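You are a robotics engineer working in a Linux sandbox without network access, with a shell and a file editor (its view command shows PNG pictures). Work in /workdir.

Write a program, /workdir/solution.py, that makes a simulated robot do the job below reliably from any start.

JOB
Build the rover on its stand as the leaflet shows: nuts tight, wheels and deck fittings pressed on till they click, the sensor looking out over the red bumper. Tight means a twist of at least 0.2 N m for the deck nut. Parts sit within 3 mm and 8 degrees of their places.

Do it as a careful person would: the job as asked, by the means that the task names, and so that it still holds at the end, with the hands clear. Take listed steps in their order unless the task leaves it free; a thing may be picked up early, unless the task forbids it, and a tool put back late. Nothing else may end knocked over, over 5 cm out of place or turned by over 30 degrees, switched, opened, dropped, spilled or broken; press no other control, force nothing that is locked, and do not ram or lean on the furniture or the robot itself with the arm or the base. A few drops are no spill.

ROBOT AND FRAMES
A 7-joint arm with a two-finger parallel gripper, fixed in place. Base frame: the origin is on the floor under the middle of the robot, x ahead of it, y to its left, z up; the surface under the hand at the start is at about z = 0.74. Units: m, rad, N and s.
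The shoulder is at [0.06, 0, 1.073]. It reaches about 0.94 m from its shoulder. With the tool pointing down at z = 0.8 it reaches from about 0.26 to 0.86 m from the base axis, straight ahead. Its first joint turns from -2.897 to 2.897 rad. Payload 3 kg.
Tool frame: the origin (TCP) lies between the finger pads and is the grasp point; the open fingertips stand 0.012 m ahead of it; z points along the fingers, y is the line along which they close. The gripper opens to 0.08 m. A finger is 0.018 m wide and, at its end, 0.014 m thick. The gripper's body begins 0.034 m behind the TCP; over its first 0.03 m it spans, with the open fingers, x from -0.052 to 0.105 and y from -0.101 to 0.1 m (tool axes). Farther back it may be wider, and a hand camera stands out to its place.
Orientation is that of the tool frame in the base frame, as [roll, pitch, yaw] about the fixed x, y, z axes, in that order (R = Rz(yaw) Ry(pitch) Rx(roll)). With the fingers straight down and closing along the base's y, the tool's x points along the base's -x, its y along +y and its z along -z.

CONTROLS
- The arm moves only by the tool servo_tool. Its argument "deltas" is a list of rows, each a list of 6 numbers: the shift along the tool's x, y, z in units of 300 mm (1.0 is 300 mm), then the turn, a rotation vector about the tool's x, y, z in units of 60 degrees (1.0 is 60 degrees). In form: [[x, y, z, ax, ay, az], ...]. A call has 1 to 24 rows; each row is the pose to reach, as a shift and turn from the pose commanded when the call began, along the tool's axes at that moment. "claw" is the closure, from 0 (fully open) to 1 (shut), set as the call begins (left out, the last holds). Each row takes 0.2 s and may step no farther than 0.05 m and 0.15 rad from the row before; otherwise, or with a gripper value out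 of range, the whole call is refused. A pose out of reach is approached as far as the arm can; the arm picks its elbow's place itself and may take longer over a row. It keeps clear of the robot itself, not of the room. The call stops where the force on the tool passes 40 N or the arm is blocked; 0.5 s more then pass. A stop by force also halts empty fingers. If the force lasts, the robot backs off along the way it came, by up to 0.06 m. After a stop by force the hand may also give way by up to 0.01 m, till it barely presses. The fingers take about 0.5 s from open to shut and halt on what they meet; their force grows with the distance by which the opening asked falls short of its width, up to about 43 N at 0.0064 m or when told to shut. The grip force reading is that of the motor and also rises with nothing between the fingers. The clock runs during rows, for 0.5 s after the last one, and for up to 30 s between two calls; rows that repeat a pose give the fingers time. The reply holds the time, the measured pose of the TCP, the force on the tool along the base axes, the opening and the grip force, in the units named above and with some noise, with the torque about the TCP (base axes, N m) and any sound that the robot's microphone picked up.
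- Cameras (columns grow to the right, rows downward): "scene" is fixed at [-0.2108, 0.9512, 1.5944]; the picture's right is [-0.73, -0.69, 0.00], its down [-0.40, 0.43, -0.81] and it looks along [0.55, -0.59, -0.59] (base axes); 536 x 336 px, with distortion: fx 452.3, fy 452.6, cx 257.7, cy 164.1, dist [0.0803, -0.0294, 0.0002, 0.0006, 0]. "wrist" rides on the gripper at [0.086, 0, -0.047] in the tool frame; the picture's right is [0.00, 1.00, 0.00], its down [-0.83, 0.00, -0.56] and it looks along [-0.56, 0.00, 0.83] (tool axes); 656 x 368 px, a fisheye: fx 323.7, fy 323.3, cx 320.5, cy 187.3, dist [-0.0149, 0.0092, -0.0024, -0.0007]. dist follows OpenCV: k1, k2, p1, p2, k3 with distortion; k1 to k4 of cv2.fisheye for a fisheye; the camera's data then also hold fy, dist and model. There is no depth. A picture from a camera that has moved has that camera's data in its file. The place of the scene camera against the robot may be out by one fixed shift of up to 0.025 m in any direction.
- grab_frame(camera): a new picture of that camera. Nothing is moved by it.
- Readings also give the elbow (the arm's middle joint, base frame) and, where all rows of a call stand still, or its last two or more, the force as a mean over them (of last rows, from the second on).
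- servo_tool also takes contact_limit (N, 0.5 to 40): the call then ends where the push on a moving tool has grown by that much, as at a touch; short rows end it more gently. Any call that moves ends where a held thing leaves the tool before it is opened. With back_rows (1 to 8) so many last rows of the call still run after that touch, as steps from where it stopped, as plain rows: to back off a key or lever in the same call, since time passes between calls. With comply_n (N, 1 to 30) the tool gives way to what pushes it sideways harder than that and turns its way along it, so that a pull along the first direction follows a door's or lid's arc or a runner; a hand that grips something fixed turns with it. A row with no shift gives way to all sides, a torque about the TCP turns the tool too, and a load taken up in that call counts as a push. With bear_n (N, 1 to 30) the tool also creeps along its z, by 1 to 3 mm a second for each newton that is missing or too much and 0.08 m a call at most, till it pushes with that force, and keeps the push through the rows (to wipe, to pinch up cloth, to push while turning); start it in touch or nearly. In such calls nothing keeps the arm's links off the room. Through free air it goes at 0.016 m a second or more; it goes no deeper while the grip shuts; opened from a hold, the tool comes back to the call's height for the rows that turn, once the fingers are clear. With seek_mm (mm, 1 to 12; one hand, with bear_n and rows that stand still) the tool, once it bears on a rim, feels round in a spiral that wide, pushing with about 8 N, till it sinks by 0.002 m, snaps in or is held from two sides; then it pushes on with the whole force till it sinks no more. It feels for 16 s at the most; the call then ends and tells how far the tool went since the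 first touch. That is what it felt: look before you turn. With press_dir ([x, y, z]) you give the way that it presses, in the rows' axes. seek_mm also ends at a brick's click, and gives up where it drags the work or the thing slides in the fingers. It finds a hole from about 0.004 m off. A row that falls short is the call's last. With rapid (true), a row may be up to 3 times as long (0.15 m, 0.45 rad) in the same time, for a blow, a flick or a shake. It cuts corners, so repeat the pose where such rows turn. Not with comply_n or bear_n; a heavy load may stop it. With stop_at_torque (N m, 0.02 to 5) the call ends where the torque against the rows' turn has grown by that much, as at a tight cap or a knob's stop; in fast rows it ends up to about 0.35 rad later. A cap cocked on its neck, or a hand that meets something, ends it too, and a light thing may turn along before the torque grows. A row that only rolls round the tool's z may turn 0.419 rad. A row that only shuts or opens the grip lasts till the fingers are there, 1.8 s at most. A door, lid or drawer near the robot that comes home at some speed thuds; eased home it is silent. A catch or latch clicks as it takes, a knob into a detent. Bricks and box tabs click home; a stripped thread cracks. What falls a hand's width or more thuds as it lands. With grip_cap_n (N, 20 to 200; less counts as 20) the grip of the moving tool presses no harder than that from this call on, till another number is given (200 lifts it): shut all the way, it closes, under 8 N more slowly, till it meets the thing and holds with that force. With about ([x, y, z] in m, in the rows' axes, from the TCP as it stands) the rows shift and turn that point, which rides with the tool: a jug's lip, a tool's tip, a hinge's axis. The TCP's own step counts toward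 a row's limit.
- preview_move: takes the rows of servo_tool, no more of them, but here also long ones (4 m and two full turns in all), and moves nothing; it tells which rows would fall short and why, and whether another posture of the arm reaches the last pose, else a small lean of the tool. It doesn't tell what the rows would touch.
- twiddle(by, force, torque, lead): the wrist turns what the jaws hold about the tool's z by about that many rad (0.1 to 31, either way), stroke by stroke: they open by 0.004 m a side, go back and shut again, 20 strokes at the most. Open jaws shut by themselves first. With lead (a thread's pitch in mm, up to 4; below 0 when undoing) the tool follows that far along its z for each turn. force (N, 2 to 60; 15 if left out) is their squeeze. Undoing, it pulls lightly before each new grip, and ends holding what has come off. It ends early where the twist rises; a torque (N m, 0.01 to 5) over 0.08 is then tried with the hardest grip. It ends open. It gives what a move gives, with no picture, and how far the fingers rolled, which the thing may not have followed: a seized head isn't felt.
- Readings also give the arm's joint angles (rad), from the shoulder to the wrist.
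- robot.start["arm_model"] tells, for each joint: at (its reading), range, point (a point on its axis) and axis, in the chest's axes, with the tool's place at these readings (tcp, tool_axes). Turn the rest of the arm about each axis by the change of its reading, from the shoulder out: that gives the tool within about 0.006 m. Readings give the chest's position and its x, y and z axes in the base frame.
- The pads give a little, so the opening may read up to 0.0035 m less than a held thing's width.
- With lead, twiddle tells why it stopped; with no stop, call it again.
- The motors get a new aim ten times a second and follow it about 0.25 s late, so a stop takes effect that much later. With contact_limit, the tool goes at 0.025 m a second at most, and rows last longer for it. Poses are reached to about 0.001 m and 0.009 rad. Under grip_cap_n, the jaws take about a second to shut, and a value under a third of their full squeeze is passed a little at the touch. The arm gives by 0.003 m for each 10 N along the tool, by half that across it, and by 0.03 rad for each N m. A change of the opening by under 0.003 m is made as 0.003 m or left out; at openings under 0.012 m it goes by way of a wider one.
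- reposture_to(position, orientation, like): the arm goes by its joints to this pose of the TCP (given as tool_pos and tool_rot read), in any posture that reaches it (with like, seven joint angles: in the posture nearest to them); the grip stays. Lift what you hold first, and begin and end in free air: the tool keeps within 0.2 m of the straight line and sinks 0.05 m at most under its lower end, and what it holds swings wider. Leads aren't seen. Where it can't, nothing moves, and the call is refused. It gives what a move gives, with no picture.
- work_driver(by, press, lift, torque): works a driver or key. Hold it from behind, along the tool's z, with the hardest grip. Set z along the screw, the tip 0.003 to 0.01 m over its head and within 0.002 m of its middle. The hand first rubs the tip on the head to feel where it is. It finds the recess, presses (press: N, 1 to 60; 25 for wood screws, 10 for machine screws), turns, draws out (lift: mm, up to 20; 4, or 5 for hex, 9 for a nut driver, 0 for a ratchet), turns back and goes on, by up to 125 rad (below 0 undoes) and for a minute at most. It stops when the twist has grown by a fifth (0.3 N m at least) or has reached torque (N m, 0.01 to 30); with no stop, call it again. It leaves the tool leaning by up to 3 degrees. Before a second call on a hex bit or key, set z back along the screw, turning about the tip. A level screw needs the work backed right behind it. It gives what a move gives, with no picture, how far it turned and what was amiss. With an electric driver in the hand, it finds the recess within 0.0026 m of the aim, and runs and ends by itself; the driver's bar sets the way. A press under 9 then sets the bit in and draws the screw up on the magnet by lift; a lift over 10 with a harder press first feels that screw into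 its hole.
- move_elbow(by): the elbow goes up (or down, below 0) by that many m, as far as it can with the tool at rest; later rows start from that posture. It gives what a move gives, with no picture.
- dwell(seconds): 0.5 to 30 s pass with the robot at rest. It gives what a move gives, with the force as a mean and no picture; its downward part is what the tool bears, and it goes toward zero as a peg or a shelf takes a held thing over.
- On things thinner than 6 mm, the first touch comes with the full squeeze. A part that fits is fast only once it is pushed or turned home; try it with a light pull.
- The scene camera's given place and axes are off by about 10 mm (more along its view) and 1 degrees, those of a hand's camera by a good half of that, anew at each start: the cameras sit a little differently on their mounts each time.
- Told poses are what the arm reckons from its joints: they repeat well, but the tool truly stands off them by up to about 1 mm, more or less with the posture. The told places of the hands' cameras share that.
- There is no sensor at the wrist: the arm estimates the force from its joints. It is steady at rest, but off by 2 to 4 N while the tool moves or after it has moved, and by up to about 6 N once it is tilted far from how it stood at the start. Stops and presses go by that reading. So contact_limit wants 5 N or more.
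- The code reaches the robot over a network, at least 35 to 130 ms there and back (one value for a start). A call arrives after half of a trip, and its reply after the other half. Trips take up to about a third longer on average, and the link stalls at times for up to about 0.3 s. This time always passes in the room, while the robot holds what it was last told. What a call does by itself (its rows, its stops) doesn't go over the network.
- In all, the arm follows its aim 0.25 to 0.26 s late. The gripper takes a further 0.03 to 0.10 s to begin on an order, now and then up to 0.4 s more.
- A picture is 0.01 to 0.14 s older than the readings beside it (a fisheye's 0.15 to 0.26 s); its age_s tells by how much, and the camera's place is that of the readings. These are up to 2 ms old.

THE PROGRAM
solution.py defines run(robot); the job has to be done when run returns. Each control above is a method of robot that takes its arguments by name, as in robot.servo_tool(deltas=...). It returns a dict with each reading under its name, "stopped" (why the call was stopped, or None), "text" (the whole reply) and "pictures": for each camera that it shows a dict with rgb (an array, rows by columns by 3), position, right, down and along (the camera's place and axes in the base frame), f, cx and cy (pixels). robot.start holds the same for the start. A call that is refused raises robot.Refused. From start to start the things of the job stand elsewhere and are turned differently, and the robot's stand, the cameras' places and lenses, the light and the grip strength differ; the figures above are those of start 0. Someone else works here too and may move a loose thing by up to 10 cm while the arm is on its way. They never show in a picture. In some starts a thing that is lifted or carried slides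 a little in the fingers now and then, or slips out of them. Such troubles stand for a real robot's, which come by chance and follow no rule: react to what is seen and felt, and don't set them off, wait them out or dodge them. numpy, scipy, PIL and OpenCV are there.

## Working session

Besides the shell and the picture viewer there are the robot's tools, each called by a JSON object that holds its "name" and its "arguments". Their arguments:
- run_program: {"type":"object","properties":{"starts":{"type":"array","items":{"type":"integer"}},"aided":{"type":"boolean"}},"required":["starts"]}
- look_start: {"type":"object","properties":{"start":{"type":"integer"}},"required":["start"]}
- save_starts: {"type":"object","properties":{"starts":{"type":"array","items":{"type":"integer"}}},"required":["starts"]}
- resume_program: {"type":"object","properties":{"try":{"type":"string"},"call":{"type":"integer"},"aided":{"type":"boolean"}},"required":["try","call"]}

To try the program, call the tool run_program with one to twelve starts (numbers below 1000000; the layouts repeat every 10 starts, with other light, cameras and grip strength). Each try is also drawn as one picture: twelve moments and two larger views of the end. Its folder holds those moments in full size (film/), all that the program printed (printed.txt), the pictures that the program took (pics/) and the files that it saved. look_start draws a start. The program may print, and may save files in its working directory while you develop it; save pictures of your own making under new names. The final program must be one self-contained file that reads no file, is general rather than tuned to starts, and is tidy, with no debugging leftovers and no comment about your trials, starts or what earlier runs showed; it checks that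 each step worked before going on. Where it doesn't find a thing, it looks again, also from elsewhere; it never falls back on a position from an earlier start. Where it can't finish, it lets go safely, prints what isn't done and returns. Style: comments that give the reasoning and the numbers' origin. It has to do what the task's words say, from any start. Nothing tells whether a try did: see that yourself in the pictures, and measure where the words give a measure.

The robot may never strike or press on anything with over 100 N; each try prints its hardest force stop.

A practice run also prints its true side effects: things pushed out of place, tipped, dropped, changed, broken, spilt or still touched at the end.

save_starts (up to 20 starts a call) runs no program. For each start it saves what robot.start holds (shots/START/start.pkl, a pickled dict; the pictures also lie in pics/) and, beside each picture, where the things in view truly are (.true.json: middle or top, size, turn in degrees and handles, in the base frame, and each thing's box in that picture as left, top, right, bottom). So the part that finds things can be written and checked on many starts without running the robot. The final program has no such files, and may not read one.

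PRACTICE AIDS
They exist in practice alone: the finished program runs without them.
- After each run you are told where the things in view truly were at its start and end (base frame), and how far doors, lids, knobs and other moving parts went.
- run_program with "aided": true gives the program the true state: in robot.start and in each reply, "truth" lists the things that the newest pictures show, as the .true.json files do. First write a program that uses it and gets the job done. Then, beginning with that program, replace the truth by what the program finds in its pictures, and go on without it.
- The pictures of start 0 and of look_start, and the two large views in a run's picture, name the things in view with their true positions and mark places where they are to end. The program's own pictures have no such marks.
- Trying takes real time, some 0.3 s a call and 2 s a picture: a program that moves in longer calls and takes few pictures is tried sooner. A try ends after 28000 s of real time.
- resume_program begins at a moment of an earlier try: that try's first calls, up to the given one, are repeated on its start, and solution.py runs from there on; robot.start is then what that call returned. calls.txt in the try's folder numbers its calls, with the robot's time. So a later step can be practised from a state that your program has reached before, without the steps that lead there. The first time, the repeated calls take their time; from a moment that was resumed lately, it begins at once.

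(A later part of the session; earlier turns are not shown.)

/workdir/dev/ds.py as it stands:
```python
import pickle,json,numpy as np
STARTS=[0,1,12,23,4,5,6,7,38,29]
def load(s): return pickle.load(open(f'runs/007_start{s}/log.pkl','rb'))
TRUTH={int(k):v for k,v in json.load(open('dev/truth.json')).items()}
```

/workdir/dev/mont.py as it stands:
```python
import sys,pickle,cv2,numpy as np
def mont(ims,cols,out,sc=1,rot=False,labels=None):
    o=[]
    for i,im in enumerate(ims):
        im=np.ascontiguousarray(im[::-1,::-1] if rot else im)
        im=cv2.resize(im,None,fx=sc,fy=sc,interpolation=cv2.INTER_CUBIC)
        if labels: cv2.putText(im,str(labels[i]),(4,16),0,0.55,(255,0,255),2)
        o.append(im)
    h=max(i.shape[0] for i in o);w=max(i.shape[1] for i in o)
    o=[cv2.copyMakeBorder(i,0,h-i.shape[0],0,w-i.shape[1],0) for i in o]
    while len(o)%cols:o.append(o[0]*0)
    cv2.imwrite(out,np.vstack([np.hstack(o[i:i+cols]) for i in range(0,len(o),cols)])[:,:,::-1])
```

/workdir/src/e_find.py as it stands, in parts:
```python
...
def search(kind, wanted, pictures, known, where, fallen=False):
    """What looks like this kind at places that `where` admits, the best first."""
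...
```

View /workdir/runs/015_start100/film.png

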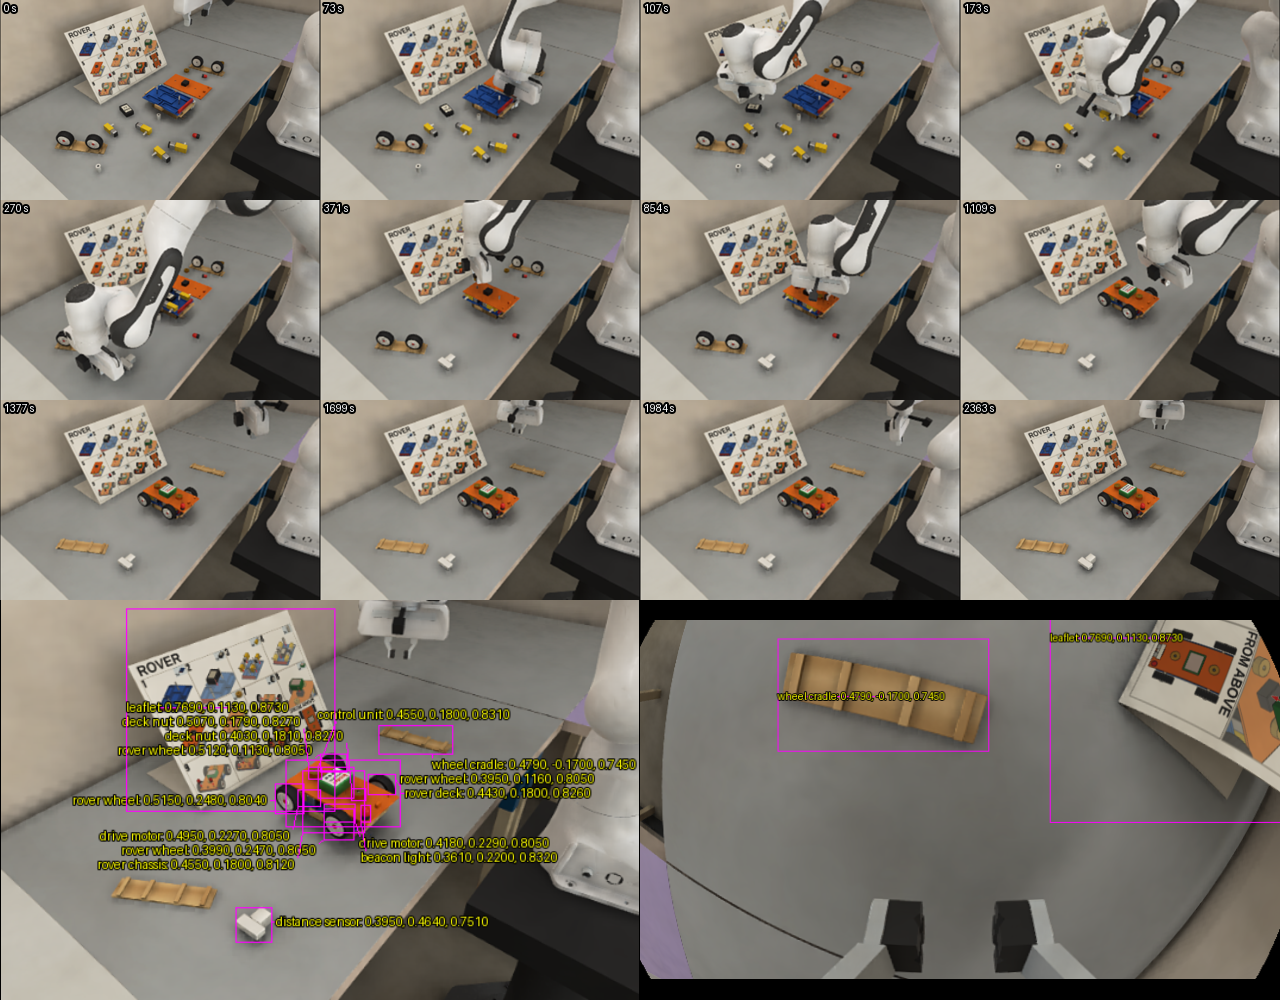

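```bash
cd /workdir; cat > dev/brief.sh <<'E'
#!/bin/bash
# compact view of a log
grep -vE "CHECKPOINT" $1 | awk '{k=$0; sub(/^\[[^]]*\]/,"",k); if (k!=p) print; p=k}' | sed -E 's/np.float64//g; s/servo_tool //; s/; the commanded pose is now the measured one//; s/ +/ /g; s/\[ /[/g' | cut -c1-${2:-190}
E
chmod +x dev/brief.sh; dev/brief.sh runs/015_start103/log.txt | sed -n '12,30p;60,95p;255,300p'
```

```text
[22 t53 c18] close nut [0.2608 0.4819 0.7475] 0.4217 [(0.63)]
[24 t57 c19] close nut [0.6695 0.4764 0.7475] 0.4117 [(0.47)]
[25 t59 c28] MOVE power pack [0.4014 0.6559 0.75 ] cost 2.5237 to [0.6083 0.382 0.75 ] [0. 0. 1.]
[27 t70 c28] confirm power pack [0.73] 0.9144 [0.08 -0.28 -0.06] [0.12 -0. -0.12] truth power pack off [0.4 0.2 1. ] yaw 73.0 tilt 0
[29 t76 c28] gripped power pack 0.0 0.058 [-0.32 -0.28 0.23] [-0.07 0.26 -0.12] [-1.5 -1.6 1.3] lean 5.1232
[31 t79 c28] TROUBLE the power pack is not squarely in the fingers
[38 t90 c29] rover 0.9188 1239.8823 [0.05 -0.09 -0. ] [0. -0. 0.] truth drive motor off [76.7 -25. 58.7] yaw 42.0 tilt 90
[38 t90 c29] confirm power pack [0.0] 0.0001 [-0.46 0.84 -0. ] [-0. -0. -0.4] truth power pack off [-81.4 -19.8 1. ] yaw 69.0 tilt 0
[38 t90 c29] confirm motor [0.62, 0.44] 0.8536 [0.08 0.09 -0.14] [0. -0.01 0.19] truth drive motor off [-0.3 0. 0.1] yaw 45.0 tilt 90
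[38 t90 c29] confirm motor [0.58, 0.4] 0.8905 [0.07 -0.33 -0.14] [-0.02 -0.01 -0.43] truth drive motor off [-0.5 0. 0.3] yaw -154.0 tilt 90
[38 t90 c29] confirm motor [0.55, 0.37] 0.802 [0.17 -0.03 0.09] [-0.02 -0.01 0.1 ] truth drive motor off [-0.1 -0.2 0.3] yaw 42.0 tilt 90
[38 t90 c29] confirm spacer [0.7] 0.9423 [0.03 -0.1 -0.03] [0. -0. -0.04] truth spacer off [0.9 0.1 0.5] yaw 75.0 tilt 0
[38 t90 c29] confirm spacer [0.72] 0.9497 [0.03 -0.07 0.01] [0. -0. -1.04] truth spacer off [0.1 0.7 0.6] yaw 13.0 tilt 0
[38 t90 c30] gather power pack [(0.77)]
[38 t90 c35] MOVE power pack [0.4831 0.6752 0.7498] cost 2.8977 to [0.6082 0.3821 0.75 ] [0. 0. 1.]
[41 t107 c35] confirm power pack [0.76] 0.9147 [0.36 0.38 0.05] [0.07 -0.01 -0.03] truth power pack off [-0.4 -0. 0.9] yaw 69.0 tilt 0
[43 t113 c35] gripped power pack 0.0575 0.058 [-0.42 0.07 -0.34] [-0.08 0.27 -0.06] [-0.2 -1.6 1.8] lean 9.9307
[47 t122 c36] in hand power pack 0.8291 0.8103 [-1.39 -0.17 1.33] [0.01 0.26 -0.01] 0.0575 truth power pack off [0.4 0.4 -2.2] yaw -90.0 tilt 1
[49 t126 c36] deltas=6 contact_limit=7 F [-0.7, 0.7, 1.8] M [-0.2, -0.06, -0.19] w 0.0575 ['stopped in row 5: TOUCH']
[102 t222 c39] rover 0.6586 392.4291 [0.55 0.56 0. ] [-0. -0. -0.63] truth power pack off [0.4 0.1 6.7] yaw -45.0 tilt 0
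[104 t226 c39] deltas=6 contact_limit=10 F [-1.0, 2.5, 0.8] M [-0.11, -0.13, 0.01] w 0.0181 ['stopped in row 6: TOUCH']
[104 t226 c39] short 3.3181 [-1.14 -0.31 0.01] [0.09 -0.22 0.05]
[105 t227 c39] deltas=3 bear_n=12 press_dir=[0.01 0.001 1. ] F [-2.6, 0.4, 11.4] M [-0.01, -0.38, 0.01] w 0.0181 []
[105 t227 c39] short 2.718 [-1.07 -0.24 0.01] [-0.03 -1.02 0.17]
[106 t237 c39] deltas=3 bear_n=12 press_dir=[0.024 -0.001 1. ] seek_mm=4 F [-1.4, 0.1, 3.6] M [-0.26, -0.06, -0.19] w 0.0181 ['the tool went since the first touch: [-0.0025, -0.0037, -0.0026
[106 t237 c39] short 0.1126 [3.23 -0.93 -0.02] [0.02 1.39 -0.92]
[109 t239 c39] seated motor 0.5269 108.9304 [-0.42 -0.88 0.12] [0.27 -0.01 1.1 ] truth drive motor off [0.9 2. 0.5] yaw 46.0 tilt 90
[110 t241 c40] MOVE motor [0.3299 0.5448 0.7513] cost 4.0633 to [0.2774 0.6345 0.7515] [0. 0. -1.]
[112 t246 c40] confirm motor [0.53, 0.39] 0.7793 [-0.03 -0.25 -0.05] [0. -0. -0.06] truth drive motor off [-0.3 0. 0.4] yaw 42.0 tilt 90
[114 t251 c40] gripped motor 0.0613 0.062 [0.35 -0.07 0.97] [-0.24 0.38 0.07] [-1.4 1.6 0.2] lean 24.9974
[116 t255 c40] deltas=2 F [-1.8, -0.3, 1.2] M [-0.09, 0.03, -0.15] w 0.0011 ['stopped in row 2: the held thing left the tool']
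[116 t255 c40] TROUBLE the arm was stopped on its way
[124 t268 c41] rover 0.764 693.6909 [0.68 -0.02 -0. ] [0. 0. 1.44] truth power pack off [-0.1 0.6 6.7] yaw -44.0 tilt 0
[124 t268 c41] confirm beacon [0.83] 0.9309 [0.25 0.04 -0.13] [-0.01 0.21 -0. ] truth beacon light off [0.6 -0.1 0.3] yaw -124.0 tilt 90
[124 t268 c41] confirm nut [0.44] 0.7534 [-0.25 -0.27 0.04] [-0. 0. 4.75] truth deck nut off [-0.3 -0.1 0.6] yaw -157.0 tilt 0
[124 t268 c42] gather motor [(0.55)]
[124 t268 c45] FIT motor [0.2738 0.6319 0.7515] cost 1.5581
[127 t280 c45] confirm motor [0.59, 0.44] 0.809 [0.15 0.04 0.06] [-0.02 0.01 0.14] truth drive motor off [-0. -0.1 0.4] yaw 21.0 tilt 90
[129 t285 c45] gripped motor 0.0181 0.019 [0.11 0.3 -0.39] [-0.1 -0.01 0.31] [-0.6 0.2 -0.5] lean 0.012
[132 t290 c45] in hand motor 0.1103 0.4436 [-1.42 -0.1 9.8 ] [-0.01 8.84 -0.06] 0.0178 truth drive motor off [0.3 0.1 -7.5] yaw 46.0 tilt 89
[132 t290 c45] rover 0.7344 261.2257 [0.4 -0.64 0. ] [0. 0. 0.63] truth power pack off [-0.8 0.8 6.7] yaw -44.0 tilt 0
[134 t293 c45] deltas=6 contact_limit=10 F [-1.2, 0.1, 2.2] M [-0.19, 0.0, 0.09] w 0.0178 ['stopped in row 5: TOUCH']
[134 t293 c45] short 7.0296 [0.72 0.08 0. ] [0.21 -0.18 -0.13]
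[135 t294 c45] deltas=3 bear_n=12 press_dir=[0.003 0.004 1. ] F [-3.3, -2.8, 11.6] M [-0.23, 0.11, 0.11] w 0.0178 []
[135 t294 c45] short 6.8297 [0.86 0.08 0. ] [0.33 -0.23 -0.13]
[136 t301 c45] deltas=3 bear_n=12 press_dir=[0.004 0.006 1. ] seek_mm=4 F [-0.2, 0.1, 2.5] M [-0.22, 0.17, -0.06] w 0.0178 ['the tool went since the first touch: [-0.0005, -0.0015, 0.0001]',
[136 t301 c45] short 7.0279 [-0.57 0.76 -0. ] [1.18 0.75 0.6 ]
[137 t302 c45] TROUBLE the motor did not find its seat
[141 t307 c46] in hand motor 0.0781 0.4653 [1.88 -0.15 2.78] [0.02 3.84 -0.07] 0.0178 truth drive motor off [-0.1 0.1 -6.5] yaw 21.0 tilt 90
[142 t312 c46] deltas=7 contact_limit=10 F [-1.6, -1.1, 1.0] M [-0.01, -0.04, 0.08] w 0.0178 ['stopped in row 7: TOUCH']
[142 t312 c46] put motor [0.87 -1.07 -6.71] [0.07 0.17 0.17]
[153 t332 c46] rover 0.7544 1237.7184 [-0.44 0.51 0. ] [-0. -0. -0.52] truth power pack off [-0.2 0.7 6.7] yaw -44.0 tilt 0
[153 t332 c47] confirm deck [0.82] 0.9247 [0.08 0.01 -0.16] [0.01 0.07 -0.02] truth rover deck off [0.5 -0. 0.2] yaw -139.0 tilt 0
[153 t332 c47] confirm sensor [0.76] 0.9363 [-0.09 -0.05 -0.33] [-0.1 -0.01 0.01] truth drive motor off [75.4 -42.5 -53.8] yaw -134.0 tilt 90
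[153 t332 c47] confirm nut [0.41] 0.7179 [0.04 0.12 0.06] [0. 0. 4.12] truth deck nut off [-0.3 0.1 0.6] yaw -157.0 tilt 0
[430 t1166 c99] MOVE beacon [0.5264 0.235 0.7483] cost 6.2115 to [0.5264 0.235 0.7405] [0. 0. 1.]
[432 t1168 c100] confirm beacon [0.68] 0.9682 [2.67 -0.03 -1.33] [-0.02 -0.52 -0. ] truth beacon light off [-0. 1.4 0.3] yaw 0.0 tilt 90
[434 t1174 c100] gripped beacon 0.0146 0.016 [0.22 0.13 0.18] [-0.12 -0.03 -0.04] [1.3 -0.4 1.7] lean 34.9779
[438 t1182 c100] in hand beacon 0.0 0.0 [-0. 0. -0.] [-0. -0. 0.] 0.0146 truth beacon light off [-1.1 -0.1 0.4] yaw 42.0 tilt 0
[440 t1186 c100] deltas=6 contact_limit=7 F [-1.5, -0.5, 1.2] M [-0.2, -0.04, -0.1] w 0.0146 ['stopped in row 6: TOUCH']
[440 t1186 c100] put beacon [-0.06 0.12 -1.4 ] [-0.44 0.35 -0.3 ]
[444 t1191 c101] FIT beacon [0.5264 0.235 0.7524] cost 0.5003
[446 t1194 c101] confirm beacon [0.85] 0.9712 [-0.08 -0.24 -0.02] [0.02 0. 7.07] truth beacon light off [0.2 -0.1 0.4] yaw 42.0 tilt 0
[448 t1200 c101] gripped beacon 0.0146 0.016 [-0.17 0.46 0.58] [0.02 0.25 0.27] [0.9 1.1 1.9] lean 0.0212
[451 t1204 c102] in hand beacon 0.7553 0.9709 [0.23 -0.43 0.29] [-0. -1.46 0. ] 0.0146 truth beacon light off [-1.4 -0. -0.6] yaw 96.0 tilt 0
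[451 t1204 c102] rover 0.7997 136.7476 [-0.08 -0.75 0. ] [-0. -0. -0.23] truth rover deck off [0.1 0.8 0.4] yaw -45.0 tilt 0
[453 t1208 c102] deltas=7 contact_limit=10 F [-4.1, -0.5, 3.6] M [-0.05, -0.25, -0.09] w 0.0146 ['stopped in row 5: TOUCH']
[453 t1208 c102] short 7.9268 [0.49 0.58 0. ] [0.09 0.03 0.09]
[454 t1211 c102] deltas=3 bear_n=25 press_dir=[-0.005 0.002 1. ] seek_mm=4 F [-2.0, 0.4, 4.5] M [-0.28, -0.05, 0.02] w 0.0146 ['the tool went since the first touch: [-0.0007, -0.0003, -0.007
[454 t1211 c102] short 0.2263 [0.06 0.99 0. ] [0.56 0.15 0.08]
[457 t1214 c102] seated beacon 0.9814 38.1965 [-0.38 0.05 -0.05] [0.4 0.15 0. ] truth beacon light off [0.5 1.2 0.4] yaw 95.0 tilt 0
[458 t1216 c102] MOVE sensor [0.5444 0.4715 0.7512] cost 3.0688 to [0.5255 0.3836 0.7405] [0. 0. 1.]
[461 t1223 c103] confirm sensor [0.92] 0.9354 [0.06 0.4 0.66] [-0.62 0.03 0.04] truth rover wheel off [50.3 -42.4 -53.8] yaw 50.0 tilt 91
[463 t1228 c103] gripped sensor 0.0454 0.046 [-0.29 -0.04 0.03] [-0.12 0.06 0.09] [-0.8 -0.6 -1.4] lean 45.0268
[464 t1231 c103] deltas=7 F [-1.4, -0.9, 0.1] M [0.21, -0.07, -0.27] w 0.0 ['stopped in row 7: the held thing left the tool']
[464 t1231 c103] TROUBLE the sensor did not come along
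[472 t1245 c104] rover 0.8731 281.0414 [0.25 -0.1 0. ] [-0. -0. -0.05] truth rover deck off [-0.1 0.7 0.4] yaw -45.0 tilt 0
[472 t1245 c105] gather sensor [(0.82)]
[472 t1245 c107] MOVE sensor [0.595 0.4648 0.7509] cost 0.2058 to [0.5042 0.3719 0.7505] [-0.9976 0. 0.0698]
[474 t1250 c107] confirm sensor [0.81] 0.9131 [0.15 0.3 0.16] [-0.29 0.04 0.04] truth rover wheel off [100.2 -48.8 -54.3] yaw 50.0 tilt 91
[476 t1256 c107] gripped sensor 0.0454 0.046 [-0.4 -0.23 0.33] [-0.01 -0.15 -0.35] [-3.6 -1. -0.5] lean 0.0417
[479 t1261 c108] in hand sensor 0.2934 0.4532 [0.52 0.12 0.35] [-0.08 2.87 0.04] 0.0454 truth rover wheel off [-71.9 -97.8 24.2] yaw 50.0 tilt 91
[481 t1266 c108] deltas=6 contact_limit=7 F [-0.8, 0.1, 1.2] M [-0.19, -0.03, -0.1] w 0.0454 ['stopped in row 6: TOUCH']
[481 t1266 c108] put sensor [0.61 0.14 -0.11] [0. -0.11 0.02]
[485 t1270 c109] MOVE sensor [0.5241 0.3834 0.7511] cost 3.5995 to [0.525 0.3829 0.7405] [0. 0. 1.]
[488 t1279 c110] confirm sensor [0.43] 0.6795 [-0.05 0.89 1.46] [0.53 0.12 -0.04] truth rover wheel off [112.1 -47.2 -53.8] yaw 50.0 tilt 91
[490 t1284 c110] gripped sensor 0.0454 0.046 [0.29 0.15 0.15] [0.1 0.03 -0.38] [-2. 0.5 -1.1] lean 30.1156
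[494 t1295 c111] in hand sensor 0.4087 0.8896 [-5.56 0.01 4.64] [0.07 -1.69 -0.04] 0.0454 truth rover wheel off [-77.2 13.1 -93.3] yaw 50.0 tilt 91
[496 t1300 c112] deltas=6 contact_limit=7 F [-2.0, -2.9, 1.6] M [0.0, -0.13, -0.35] w 0.0454 ['stopped in row 5: TOUCH']
[496 t1300 c112] put sensor [-1.35 -0.39 1.69] [0.24 0.11 -0.21]
[500 t1304 c112] FIT sensor [0.5241 0.3834 0.7635] cost 0.6096
[503 t1312 c113] confirm sensor [0.56] 0.7355 [1.45 -1.39 -0.01] [0. -0. -0.28] truth rover wheel off [110.6 -46.6 -41.5] yaw 50.0 tilt 91
[505 t1318 c113] gripped sensor 0.0454 0.046 [0.61 -0.4 0.99] [0.21 -0.23 -0.37] [-0.8 0.1 0.5] lean 0.0015
[508 t1324 c114] in hand sensor 0.4623 0.4768 [0.39 0. -1.2 ] [-0.01 0.31 0. ] 0.0454 truth beacon light off [-1.3 36.8 -45.3] yaw 80.0 tilt 0
[508 t1324 c114] rover 0.9669 90.0021 [0.09 0.31 0. ] [0. 0. 0.09] truth rover deck off [0. 0.4 0.4] yaw -45.0 tilt 0
[510 t1327 c114] deltas=8 contact_limit=10 F [-1.8, -0.2, 1.1] M [-0.15, -0.16, -0.13] w 0.0454 ['stopped in row 4: TOUCH']
[510 t1327 c114] short 8.1366 [-0.33 -0.05 0. ] [0.21 0.07 -0.23]
[511 t1330 c114] deltas=3 bear_n=25 press_dir=[0.003 0.004 1. ] seek_mm=4 F [-1.6, -2.1, 1.6] M [-0.09, 0.01, -0.08] w 0.0454 ['the tool went since the first touch: [-0.0005, -0.0009, -0.007
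[511 t1330 c114] short 0.435 [-1.59 -0.06 0.01] [-0.09 0.07 -0.17]
[514 t1333 c114] seated sensor 0.5586 116.7757 [0.45 -0.08 -0.29] [0.26 -1.08 0.18] truth beacon light off [26.8 -27.1 11.6] yaw 80.0 tilt 0
[518 t1341 c115] end; pictures 108
```

```bash
cd /workdir; dev/brief.sh runs/015_start109/log.txt | grep -nE "" | sed -n '30,56p;84,105p;270,350p'
```

```text
30:[53 t123 c35] seated power pack 0.8501 173.7502 [-0.22 0.59 0.06] [-0.09 -0.09 -0.38] truth power pack off [-0.2 -0.5 1.6] yaw 135.0 tilt 0
31:[54 t125 c35] FIT motor [0.2905 0.5297 0.7517] cost 1.5672
32:[56 t127 c36] confirm motor [0.65, 0.4] 0.7521 [-0.36 0.23 -0.03] [0. 0.04 -0.5 ] truth drive motor off [-0.6 -0.6 0.7] yaw 26.0 tilt 90
33:[58 t133 c36] gripped motor 0.018 0.019 [0.37 0.16 0.21] [-0.06 0.04 0.07] [-1.2 0.7 0.6] lean 0.0473
34:[61 t137 c36] in hand motor 0.4121 0.7194 [0.43 0.4 -0.48] [0.04 0.11 0.16] 0.018 truth drive motor off [1. -0.1 -1.2] yaw 45.0 tilt 90
35:[61 t137 c36] rover 0.6856 457.3579 [0.02 -0.99 0. ] [0. -0. -0.33] truth power pack off [-0.9 0.2 7.4] yaw 135.0 tilt 0
36:[63 t141 c36] deltas=6 contact_limit=10 F [1.4, 0.4, 1.9] M [-0.02, 0.15, 0.11] w 0.018 ['stopped in row 6: TOUCH']
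37:[63 t141 c36] short 0.1189 [-0.73 -0.72 -0. ] [0.08 -0.11 0.22]
38:[66 t144 c36] seated motor 0.7715 110.354 [-0.24 0.28 0.05] [0.24 -0.09 0.12] truth drive motor off [-1. -0.5 1.1] yaw 44.0 tilt 90
39:[67 t146 c36] FIT motor [0.2391 0.5792 0.7517] cost 1.4658
40:[69 t148 c36] confirm motor [0.6, 0.52] 0.7514 [-1.05 -0.04 0.04] [0. 0.04 0.28] truth drive motor off [-0.3 0.1 0.7] yaw -123.0 tilt 90
41:[71 t154 c36] gripped motor 0.018 0.019 [-0.22 0.69 -0.3 ] [-0.29 -0.04 -0.2 ] [0.1 1.8 1.6] lean 0.048
42:[73 t157 c36] deltas=8 F [-2.4, 0.6, -0.2] M [-0.06, -0.13, 0.02] w 0.0 ['heard: thud', 'stopped in row 3: the held thing left the tool']
43:[73 t157 c36] TROUBLE the arm was stopped on its way
44:[81 t168 c37] rover 0.7316 792.6032 [-0.34 0.61 -0. ] [-0. -0. 0.02] truth power pack off [-0.3 -0. 7.4] yaw 135.0 tilt 0
45:[81 t168 c37] confirm wheel [0.68, 0.55] 0.9574 [-1.7 0.04 0.02] [0.01 -1.35 -0. ] truth rover wheel off [-0.2 0.3 0.7] yaw 58.0 tilt 90
46:[81 t168 c38] confirm motor [0.6, 0.36] 0.7843 [-0. -0.28 0.15] [-0.02 -0. 0.02] truth drive motor off [-0.7 -0.2 0.7] yaw 38.0 tilt 90
47:[81 t168 c38] confirm motor [0.55, 0.4] 0.8426 [-0.46 0.55 0.08] [-0.03 0.01 -0.65] truth drive motor off [-0.1 -0.6 0.8] yaw -151.0 tilt 90
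48:[81 t168 c38] confirm spacer [0.71] 0.8995 [0.78 -0.39 0.19] [-0. 0. -4.85] truth spacer off [-0.4 -0.2 0.8] yaw 176.0 tilt 0
49:[81 t168 c40] gather motor [(0.39), (0.19)]
50:[83 t174 c40] close motor [0.2247 0.6532 0.7516] 0.3868 [(0.45)]
51:[83 t174 c42] FIT motor [0.2255 0.6518 0.7515] cost 2.9987
52:[85 t181 c42] confirm motor [0.29, 0.23] 0.5112 [2.99 -0.75 -0.01] [0.01 -0.02 0.26] truth drive motor off [-4.2 -1.6 -1.4] yaw -169.0 tilt 90
53:[85 t181 c42] TROUBLE the motor is not where it was
54:[92 t196 c42] rover 0.7116 256.6515 [-0.13 0.48 -0. ] [0. -0. -0.1] truth power pack off [0.2 -0.2 7.4] yaw 135.0 tilt 0
55:[92 t196 c43] confirm wheel [0.7, 0.55] 0.9165 [0.44 0.21 -0.28] [0.01 -0.1 0. ] truth rover wheel off [-0.2 -0.3 0.9] yaw 58.0 tilt 90
56:[92 t196 c43] confirm motor [0.53, 0.35] 0.8314 [-0.06 0.15 0.15] [-0.03 0.01 0.09] truth drive motor off [0.1 -0.7 0.9] yaw -151.0 tilt 90
84:[134 t274 c47] MOVE motor [0.3401 0.6583 0.7519] cost 2.6845 to [0.335 0.5736 0.7515] [0. 0. 1.]
85:[136 t277 c47] confirm motor [0.58, 0.53] 0.7734 [0.14 -0.16 -0.01] [0.04 0.02 -0.78] truth drive motor off [-0.2 -0.7 0.9] yaw -151.0 tilt 90
86:[138 t282 c47] gripped motor 0.0616 0.062 [-0.73 0.28 0.48] [-0.28 -0.26 -0.24] [-0.7 0.9 0.7] lean 4.9561
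87:[141 t286 c47] in hand motor 0.4374 0.5409 [-0.2 0.44 -0.27] [-0.01 -2.1 0.01] 0.0616 truth drive motor off [-0.2 -0.2 -1.8] yaw -150.0 tilt 90
88:[143 t291 c47] deltas=5 contact_limit=7 F [-0.6, 1.8, 2.7] M [-0.2, 0.16, 0.13] w 0.0616 ['stopped in row 5: TOUCH']
89:[143 t291 c47] put motor [-0.95 -0.76 0.29] [0.08 0.09 0.18]
90:[147 t295 c48] FIT motor [0.3392 0.5667 0.7515] cost 1.5345
91:[149 t299 c48] confirm motor [0.55, 0.42] 0.7585 [-0.4 -0.82 0.04] [-0. -0.02 0.37] truth drive motor off [0.2 -0.3 0.5] yaw -150.0 tilt 90
92:[151 t304 c48] gripped motor 0.018 0.019 [-0.61 -0.44 -0.26] [-0.2 0.09 0.09] [0.3 0. -0.3] lean 0.0238
93:[154 t309 c48] in hand motor 0.4472 0.4676 [-1. -0.03 0.5 ] [-0.02 -0.95 0. ] 0.018 truth drive motor off [-0.2 -0.3 -0.1] yaw -135.0 tilt 90
94:[154 t309 c48] rover 0.6574 296.7164 [0.58 0.57 0. ] [-0. 0. 0.41] truth power pack off [-0.8 0.2 7.4] yaw 135.0 tilt 0
95:[156 t313 c48] deltas=7 contact_limit=10 F [-0.9, -0.9, 2.5] M [0.04, 0.09, 0.1] w 0.018 ['stopped in row 7: TOUCH']
96:[156 t313 c48] short -0.7736 [-0.66 0.01 -0. ] [-0.04 0.1 0.21]
97:[159 t315 c48] seated motor 0.6355 90.6645 [0.12 -0.24 0.14] [0.17 -0.08 -0.05] truth drive motor off [-0.2 -1. 1.2] yaw -135.0 tilt 90
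98:[160 t317 c49] FIT spacer [0.2436 0.4758 0.7518] cost 0.7503
99:[162 t320 c49] confirm spacer [0.69] 0.8624 [-0.26 0.84 0. ] [0. 0. 4.05] truth spacer off [-0.6 0.6 0.8] yaw 176.0 tilt 0
100:[164 t326 c49] gripped spacer 0.0144 0.0148 [0.34 0.09 -0.41] [0.03 -0.11 0.08] [-1.2 0.4 1. ] lean 0.0032
101:[166 t330 c49] deltas=11 F [-1.6, 0.7, -1.4] M [-0.08, 0.01, 0.02] w 0.0 ['stopped in row 8: the held thing left the tool']
102:[166 t330 c49] TROUBLE the arm was stopped on its way
103:[174 t342 c50] rover 0.7609 1194.8864 [-0.13 0.23 0. ] [-0. 0. 0.01] truth power pack off [-0.6 0.2 7.4] yaw 135.0 tilt 0
104:[174 t342 c50] confirm spacer [0.7] 0.8978 [0.18 -0. 0.2 ] [-0. 0. -0.66] truth spacer off [-0.3 -0.7 0.9] yaw 111.0 tilt 0
105:[174 t342 c50] gather spacer [(0.61)]
270:[468 t1338 c230] deltas=3 bear_n=25 press_dir=[0.006 0.004 1. ] seek_mm=4 F [-1.8, -2.4, 1.9] M [0.14, 0.0, 0.14] w 0.0148 ['the tool went since the first touch: [-0.0006, -0.0015, -0.0061]'
271:[468 t1338 c230] short -0.2221 [1.35 0.13 -0. ] [0.93 -0.33 0.22]
272:[471 t1340 c230] seated beacon 0.9353 37.8526 [-0.38 -1.15 -0.87] [0.35 0.09 0. ] truth beacon light off [-0.7 1.9 0.9] yaw 65.0 tilt 1
273:[472 t1342 c234] MOVE beacon [0.7519 0.2417 0.7483] cost 0.8661 to [0.4876 0.1828 0.7483] [0. 1. 0.]
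274:[474 t1350 c235] confirm beacon [0.87] 0.9678 [-0.63 -0.03 -0.65] [-0.02 1.56 0. ] truth beacon light off [0.6 -0.1 0.3] yaw 171.0 tilt 90
275:[476 t1355 c235] gripped beacon 0.0148 0.016 [0.44 -0.75 -0.88] [0.32 -0.13 -0.06] [-0.2 -0.1 1.2] lean 0.0187
276:[480 t1363 c235] in hand beacon 0.1954 0.4693 [-0.95 0.06 -0.57] [-0. 0.64 -0. ] 0.0148 truth beacon light off [-0.6 0.3 0.2] yaw -151.0 tilt 90
277:[482 t1367 c235] deltas=6 contact_limit=7 F [-0.6, 0.6, 2.9] M [0.0, 0.04, 0.15] w 0.0148 ['stopped in row 5: TOUCH']
278:[482 t1367 c235] put beacon [-0.03 -0.68 0.57] [0.04 -0.1 -0.21]
279:[486 t1371 c236] MOVE beacon [0.4936 0.1725 0.7483] cost 6.3677 to [0.2546 0.4631 0.7405] [0. 0. 1.]
280:[489 t1379 c236] confirm beacon [0.82] 0.9624 [-3.67 -0.04 1.31] [-0.01 0.14 0. ] truth beacon light off [-0.9 -0.4 0.3] yaw -150.0 tilt 90
281:[491 t1384 c236] gripped beacon 0.0151 0.016 [0.25 -0.08 -0.27] [0. 0.01 -0.27] [-0.9 1. 1.1] lean 54.9911
282:[494 t1396 c237] deltas=20 F [0.9, 0.9, -0.3] M [-0.08, 0.3, 0.07] w 0.0 ['heard: thud', 'stopped in row 18: the held thing left the tool']
283:[494 t1396 c237] TROUBLE the arm was stopped on its way
284:[503 t1412 c238] rover 0.6814 360.0319 [0.82 -0.34 0. ] [-0. 0. 0.97] truth rover deck off [-0.2 -0.2 1.1] yaw -45.0 tilt 0
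285:[503 t1412 c238] gather beacon [(0.7)]
286:[503 t1412 c242] MOVE beacon [0.4549 0.2953 0.7524] cost 2.0562 to [0.4974 0.1725 0.7405] [0. 0. 1.]
287:[505 t1422 c242] confirm beacon [0.84] 0.9618 [-0.97 0.96 -0.03] [0.02 0.01 4.54] truth beacon light off [-1.1 0.3 0.4] yaw 63.0 tilt 0
288:[507 t1427 c242] gripped beacon 0.0151 0.016 [-0.49 -0.04 -0.39] [0.01 0.01 0.17] [1. -0.8 -0.4] lean 15.0198
289:[510 t1432 c243] in hand beacon 0.9234 0.9787 [-1.18 0.15 1.37] [0. 0.12 -0. ] 0.0151 truth beacon light off [-0.3 0.2 -1.9] yaw 57.0 tilt 0
290:[512 t1436 c243] deltas=6 contact_limit=7 F [-0.3, 0.8, 0.4] M [-0.19, 0.2, 0.01] w 0.0151 ['stopped in row 5: TOUCH']
291:[512 t1436 c243] put beacon [0.74 0.12 1.29] [-0.28 -0.06 -0.25]
292:[516 t1440 c243] FIT beacon [0.4974 0.1725 0.7524] cost 0.5011
293:[518 t1443 c243] confirm beacon [0.84] 0.969 [0.65 -0.54 -0.01] [0.01 -0.01 -6.02] truth beacon light off [0. -0. 0.4] yaw 56.0 tilt 0
294:[520 t1448 c243] gripped beacon 0.0148 0.016 [-0.23 -0.28 0.19] [-0.21 0.13 -0.54] [0.5 -1.6 1.4] lean 0.0166
295:[523 t1452 c244] in hand beacon 0.9568 0.9747 [0.28 -0.11 -0.23] [0. -1.59 0. ] 0.0148 truth beacon light off [0. -0.4 -0.5] yaw 47.0 tilt 0
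296:[523 t1452 c244] rover 0.5411 128.2619 [-0.51 -0.31 -0. ] [-0. 0. 0.08] truth rover deck off [-0.1 0.4 1.1] yaw -45.0 tilt 0
297:[525 t1456 c244] deltas=7 contact_limit=10 F [-2.6, -1.9, 3.9] M [0.16, 0.09, 0.1] w 0.0148 ['stopped in row 6: TOUCH']
298:[525 t1456 c244] short 6.3632 [-0.11 -0.42 -0. ] [-0.05 0.12 0.05]
299:[526 t1460 c244] deltas=3 bear_n=25 press_dir=[-0.004 -0.001 1. ] seek_mm=4 F [-0.9, -0.7, 2.8] M [0.01, 0.27, 0.08] w 0.0148 ['the tool went since the first touch: [-0.0002, -0.0002, -0.006
300:[526 t1460 c244] short -0.1363 [0.18 -0.13 0. ] [-0.05 -0.34 0.17]
301:[529 t1462 c244] seated beacon 0.9619 38.1589 [0.21 -0.15 -0.2 ] [0.4 -0.36 -0. ] truth beacon light off [0.2 0.8 0.9] yaw 47.0 tilt 0
302:[530 t1464 c245] MOVE sensor [0.5616 0.2576 0.7511] cost 4.8726 to [0.5518 0.2899 0.7405] [0. 0. 1.]
303:[532 t1468 c246] confirm sensor [0.01] 0.046 [0.01 3.05 0.16] [5.5 0. -0.38] truth rover wheel off [78.9 -103.9 -53.9] yaw -133.0 tilt 91
304:[532 t1468 c246] TROUBLE the sensor is not where it was
305:[539 t1481 c247] rover 0.8659 177.9234 [0.16 -0.16 0. ] [0. -0. -0.27] truth rover deck off [-0.4 0.4 1.1] yaw -45.0 tilt 0
306:[539 t1481 c247] confirm sensor [0.03] 0.106 [0.02 4.22 0.32] [4.39 0. -0.31] truth rover wheel off [77.6 -103. -53.9] yaw -133.0 tilt 91
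307:[539 t1481 c248] gather sensor [(0.81)]
308:[539 t1481 c249] MOVE sensor [0.5721 0.2653 0.7513] cost 3.3785 to [0.5083 0.2473 0.7405] [0. 0. 1.]
309:[542 t1492 c249] confirm sensor [0.47] 0.7274 [-0.08 1.29 -0.25] [0.55 0.04 -0.04] truth rover wheel off [89.3 -95.9 -53.7] yaw -133.0 tilt 91
310:[544 t1498 c249] gripped sensor 0.0454 0.046 [-0.3 0.34 -0.1 ] [0.26 -0.08 -0.2 ] [0. 0.8 -1.7] lean 35.0384
311:[548 t1508 c250] in hand sensor 0.1886 0.6056 [-2.79 0.01 1.41] [0.01 -5.95 -0. ] 0.0454 truth rover wheel off [-24.3 -114.4 -12.8] yaw -133.0 tilt 91
312:[548 t1508 c250] SLID
313:[550 t1512 c250] deltas=6 contact_limit=7 F [1.0, 0.9, 1.4] M [-0.11, 0.28, 0.35] w 0.0454 ['stopped in row 6: TOUCH']
314:[550 t1512 c250] put sensor [0.51 0.16 -4.37] [-0.11 -0.09 -0.25]
315:[554 t1517 c251] FIT sensor [0.5073 0.2473 0.7635] cost 2.9343
316:[556 t1520 c251] confirm sensor [0.02] 0.1221 [-1.19 0.7 0.01] [-0. -0.01 0.56] truth rover wheel off [26.5 -115.5 -41.5] yaw -133.0 tilt 91
317:[556 t1520 c251] TROUBLE the sensor is not where it was
318:[564 t1534 c252] rover 0.7402 217.5799 [-0.46 0.42 -0. ] [-0. 0. 0.22] truth rover deck off [0.3 0.4 1.1] yaw -45.0 tilt 0
319:[564 t1534 c252] confirm sensor [0.0] 0.1225 [-1.5 1.67 -0.03] [0. -0.01 0.65] truth rover wheel off [26.8 -116.4 -41.5] yaw -133.0 tilt 91
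320:[564 t1534 c263] gather sensor [(0.44)]
321:[566 t1548 c264] close sensor [0.5083 0.2458 0.7637] 0.439 [(0.48)]
322:[566 t1548 c266] MOVE sensor [0.4993 0.246 0.7635] cost 1.4133 to [0.4981 0.2378 0.7405] [0. 0. 1.]
323:[568 t1554 c267] confirm sensor [0.43] 0.5955 [-0.19 0.01 -0.03] [-0. 0. 0.66] truth rover wheel off [17.5 -116. -41.6] yaw -133.0 tilt 91
324:[570 t1560 c267] gripped sensor 0.0454 0.046 [0.27 -0.44 0.05] [0.1 0.04 -0.27] [0.3 -0.6 0.7] lean 24.9985
325:[573 t1565 c267] in hand sensor 0.2885 0.3018 [0.55 0.01 -0.81] [-0.03 0.74 0.03] 0.0454 truth rover wheel off [108.2 -16.8 62.8] yaw -133.0 tilt 91
326:[575 t1569 c267] deltas=6 contact_limit=7 F [-1.0, -0.5, 0.8] M [0.13, 0.13, 0.26] w 0.0454 ['stopped in row 5: TOUCH']
327:[575 t1569 c267] put sensor [-0.52 0.25 -0.07] [0.08 0.06 0.14]
328:[579 t1574 c268] FIT sensor [0.4981 0.2368 0.7635] cost 0.5068
329:[581 t1576 c268] confirm sensor [0.22] 0.4481 [-0.03 -0.19 -0. ] [-0. 0.01 -0.41] truth rover wheel off [15.9 -125.2 -41.5] yaw -133.0 tilt 91
330:[581 t1576 c268] TROUBLE the sensor is not where it was
331:[588 t1589 c269] rover 0.7495 221.3555 [0.03 0.02 0. ] [0. -0. -0.02] truth rover deck off [0.3 0.4 1.1] yaw -45.0 tilt 0
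332:[588 t1589 c269] confirm sensor [0.44] 0.6496 [0.37 -0.48 0.12] [0. 0.02 0.19] truth rover wheel off [15.6 -125.6 -41.4] yaw -133.0 tilt 91
333:[588 t1589 c270] FIT sensor [0.4976 0.2364 0.7636] cost 2.0315
334:[590 t1593 c270] confirm sensor [0.38] 0.4867 [-0.85 0.43 0.02] [-0. 0. -0.44] truth rover wheel off [16.1 -124.7 -41.4] yaw -133.0 tilt 91
335:[592 t1599 c270] gripped sensor 0.0454 0.046 [-0.25 0.84 0.65] [0.2 -0.23 -0.44] [-0.9 0.2 0.2] lean 0.0037
336:[597 t1614 c271] in hand sensor 0.0761 0.4458 [-0.76 0.28 0.46] [-0.03 -0.32 0.05] 0.0454 truth beacon light off [0.9 37.1 -46.5] yaw 65.0 tilt 1
337:[597 t1614 c271] rover 0.9005 94.654 [1.38 0.13 0. ] [0. -0. -0.02] truth rover deck off [-0.6 -0.7 1.1] yaw -45.0 tilt 0
338:[599 t1618 c271] deltas=7 contact_limit=10 F [-0.6, -1.2, 3.3] M [0.1, 0.14, 0.12] w 0.0454 ['stopped in row 7: TOUCH']
339:[599 t1618 c271] short 1.2333 [0.9 0.52 -0. ] [-0.08 -0.05 -0.11]
340:[600 t1620 c271] deltas=9 contact_limit=18 F [0.9, -2.1, 2.6] M [0.29, 0.28, 0.08] w 0.0454 ['heard: snap', 'stopped in row 6: TOUCH']
341:[600 t1620 c271] short -0.1664 [0.76 0.38 -0. ] [0.22 0. -0.05]
342:[603 t1622 c271] seated sensor 0.7494 116.3344 [-0.35 0.24 0.45] [-0.15 1.4 -0.14] truth beacon light off [25. -28.1 12. ] yaw 65.0 tilt 1
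343:[607 t1631 c272] end; pictures 135
```

```bash
cd /workdir; for s in 100 103 105 107 109; do echo "=== $s"; grep "in hand" runs/015_start$s/log.txt | sed -E 's/ +/ /g; s/\[ /[/g; s/in hand //; s/ c[0-9]+\]/]/; s/truth //' | awk '{print}' | python3 -c "
import sys,re
for l in sys.stdin:
    m=re.search(r'off \[([^\]]*)\]',l)
    v=[float(x) for x in m.group(1).split()]
    if max(map(abs,v))>2.4: print(l.rstrip()[:170])
"; done; cat dev/lib.py; cat dev/show.py
```

```text
=== 100
[179 t346] deck 0.132 0.9184 [0.47 0.4 2.46] [-0.2 -1.97 0.21] 0.0296 rover deck off [1. 0.1 -4.4] yaw -91.0 tilt 1
[264 t908] wheel 0.1244 0.701 [-2.45 -0.85 5.44] [-0. 0.55 0.01] 0.0546 rover wheel off [1.6 -0. -4.8] yaw 180.0 tilt 90
=== 103
[132 t290] motor 0.1103 0.4436 [-1.42 -0.1 9.8 ] [-0.01 8.84 -0.06] 0.0178 drive motor off [0.3 0.1 -7.5] yaw 46.0 tilt 89
[141 t307] motor 0.0781 0.4653 [1.88 -0.15 2.78] [0.02 3.84 -0.07] 0.0178 drive motor off [-0.1 0.1 -6.5] yaw 21.0 tilt 90
[363 t1026] control unit 0.5823 0.8381 [-0.05 0.48 0.2 ] [-0.08 0.2 0.21] 0.0551 rover deck off [-12.8 2. -44.8] yaw -45.0 tilt 0
[479 t1261] sensor 0.2934 0.4532 [0.52 0.12 0.35] [-0.08 2.87 0.04] 0.0454 rover wheel off [-71.9 -97.8 24.2] yaw 50.0 tilt 91
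[494 t1295] sensor 0.4087 0.8896 [-5.56 0.01 4.64] [0.07 -1.69 -0.04] 0.0454 rover wheel off [-77.2 13.1 -93.3] yaw 50.0 tilt 91
[508 t1324] sensor 0.4623 0.4768 [0.39 0. -1.2 ] [-0.01 0.31 0. ] 0.0454 beacon light off [-1.3 36.8 -45.3] yaw 80.0 tilt 0
=== 105
[421 t1307] sensor 0.3203 0.726 [-2.25 -0.04 2.93] [-0.12 -1.96 0.07] 0.0453 rover wheel off [-77.4 -46.6 -96.6] yaw 51.0 tilt 91
[435 t1335] sensor 0.7123 0.5673 [-1.67 -0.05 1.31] [0.03 11.89 -0.04] 0.0455 beacon light off [2.6 35.1 -45.2] yaw 154.0 tilt 0
=== 107
[40 t109] sensor 0.7375 0.7403 [-0.26 0. -0.37] [0.02 0.52 -0.02] 0.0214 rover wheel off [-70.3 78. -13.9] yaw 62.0 tilt 90
[148 t296] spacer 0.096 0.1909 [2.61 -0.03 -1.78] [-0. -10.15 -0. ] 0.0143 spacer off [-2.7 -1.3 -0.3] yaw 168.0 tilt 0
[161 t320] spacer 0.142 0.3597 [-1.33 0.06 2.36] [-0.01 12.26 0. ] 0.0141 spacer off [-2.7 -0. 0.3] yaw -33.0 tilt 1
[330 t953] control unit 0.8116 0.9096 [0.22 0.17 -0.93] [-0.07 -0.26 0.12] 0.0435 rover wheel off [64.9 122.4 0. ] yaw 46.0 tilt 91
[343 t979] control unit 0.058 0.8383 [0.37 0.42 -2.54] [0.18 -0.16 -0.05] 0.0556 rover deck off [-13.9 1.7 -48.9] yaw -45.0 tilt 0
[382 t1070] beacon 0.0 0.0 [0. 0. -0.] [0. 0. -0.] 0.0151 beacon light off [-1.9 -0.4 5.6] yaw 155.0 tilt 0
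[415 t1132] beacon 0.7039 0.7273 [0.72 0.08 -1.03] [-0. -1.02 0.01] 0.015 beacon light off [-2.9 -1. -0.6] yaw 26.0 tilt 90
[457 t1219] sensor 0.4839 0.466 [1.4 -0.09 -1.17] [-0.03 3.14 -0.01] 0.0456 rover wheel off [-18.3 160.1 30.5] yaw 49.0 tilt 91
[481 t1266] sensor 0.0394 0.3863 [-1.99 -0.06 -0.47] [0.06 3.18 -0.04] 0.0456 beacon light off [0.1 37.1 -46.2] yaw 142.0 tilt 0
=== 109
[33 t91] sensor 0.0435 0.1946 [0.23 0.05 1.22] [0.01 0.48 0.01] 0.0227 rover wheel off [30.8 85.3 -13.8] yaw 60.0 tilt 90
[46 t115] power pack 0.1791 0.5809 [0.5 -0.7 3.31] [0.01 1.93 -0.1 ] 0.0331 power pack off [-0.5 0.9 -5.6] yaw 135.0 tilt 1
[345 t1064] wheel 0.0877 0.7522 [-1.29 0.93 5.33] [0. 0.42 0.1 ] 0.0547 rover wheel off [-0.4 -0.5 -4.9] yaw 46.0 tilt 90
[408 t1210] control unit 0.575 0.8651 [-0.01 0.64 -0.16] [0.11 0.16 0.1 ] 0.0436 rover wheel off [-72.8 100.4 23.7] yaw -131.0 tilt 91
[421 t1234] control unit 0.7214 0.8123 [0.66 -0.47 -1.24] [0. 0.18 -0.07] 0.0554 rover deck off [-12.8 -0.7 -46.6] yaw -46.0 tilt 0
[548 t1508] sensor 0.1886 0.6056 [-2.79 0.01 1.41] [0.01 -5.95 -0. ] 0.0454 rover wheel off [-24.3 -114.4 -12.8] yaw -133.0 tilt 91
[573 t1565] sensor 0.2885 0.3018 [0.55 0.01 -0.81] [-0.03 0.74 0.03] 0.0454 rover wheel off [108.2 -16.8 62.8] yaw -133.0 tilt 91
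[597 t1614] sensor 0.0761 0.4458 [-0.76 0.28 0.46] [-0.03 -0.32 0.05] 0.0454 beacon light off [0.9 37.1 -46.5] yaw 65.0 tilt 1
import sys,glob,pickle,json; sys.path.insert(0,'dev')
for f in sorted(glob.glob('src/[a-z]_*.py')): exec(compile(open(f).read(),f,'exec'))
from mont import mont
from ds import *
np.set_printoptions(suppress=True,linewidth=170,precision=3)
def overlay(p,bodies,others=(),sc=4,pad=15,gain=120,found=True):
    E=[Edges(p,b,[o for o in list(bodies)+list(others) if o is not b]) for b in bodies]; E=[e for e in E if len(e.points)]
    U=p.project(np.vstack([apply(b.T,b.shape.points) for b in bodies]))
    lo=np.clip(U.min(0)-pad,0,p.size-20).astype(int);hi=np.clip(U.max(0)+pad,lo+20,p.size).astype(int)
    im=np.clip(p.rgb[lo[1]:hi[1],lo[0]:hi[0]]*gain,0,255).astype(np.uint8)
    im=cv2.resize(im,None,fx=sc,fy=sc,interpolation=cv2.INTER_CUBIC)
    for e in E:
        e.search(2); r=e.misfit()
        for u,w,s,m in zip(e.pixels(),e.weight,e.strength,r):
            c=(0,255,0) if s>0.3 and abs(m)<0.7 else (255,0,255)
            cv2.circle(im,tuple((((u-lo+0.5)*sc-0.5)*4).astype(int)),5 if w>0.3 else 2,c,-1,cv2.LINE_AA,2)
    return im
class Dummy:
    class Refused(Exception): pass
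def offline(path):
    S=pickle.load(open(path,'rb')); P=S if 'state' in S else None
    if P: S=P['state']
    r=Dummy(); r.start={**S['reading'],**S['model']}
    job=Job(r); thaw(job,S); DEV['job']=job; DEV['model']=S['model']
    if P:
        DEV['truth']=P['truth']
        job.pic=Picture(P['data']['wrist'],job.arm.mount,fingers(job.arm.T,job.arm.opening))
    return job
LOG=sys.stdout
exec(open('dev/lib.py').read())
ims=[]
for f in sys.argv[2:]:
    job=offline(f'runs/{sys.argv[1]}/p{int(f):04d}.pkl');p=job.pic
    im=np.clip(p.rgb*125,0,255).astype(np.uint8)
    im=np.ascontiguousarray(im);cv2.putText(im,f,(5,20),0,0.7,(255,255,0),2);ims.append(im)
mont(ims,3,'v/a.png',0.8)
```

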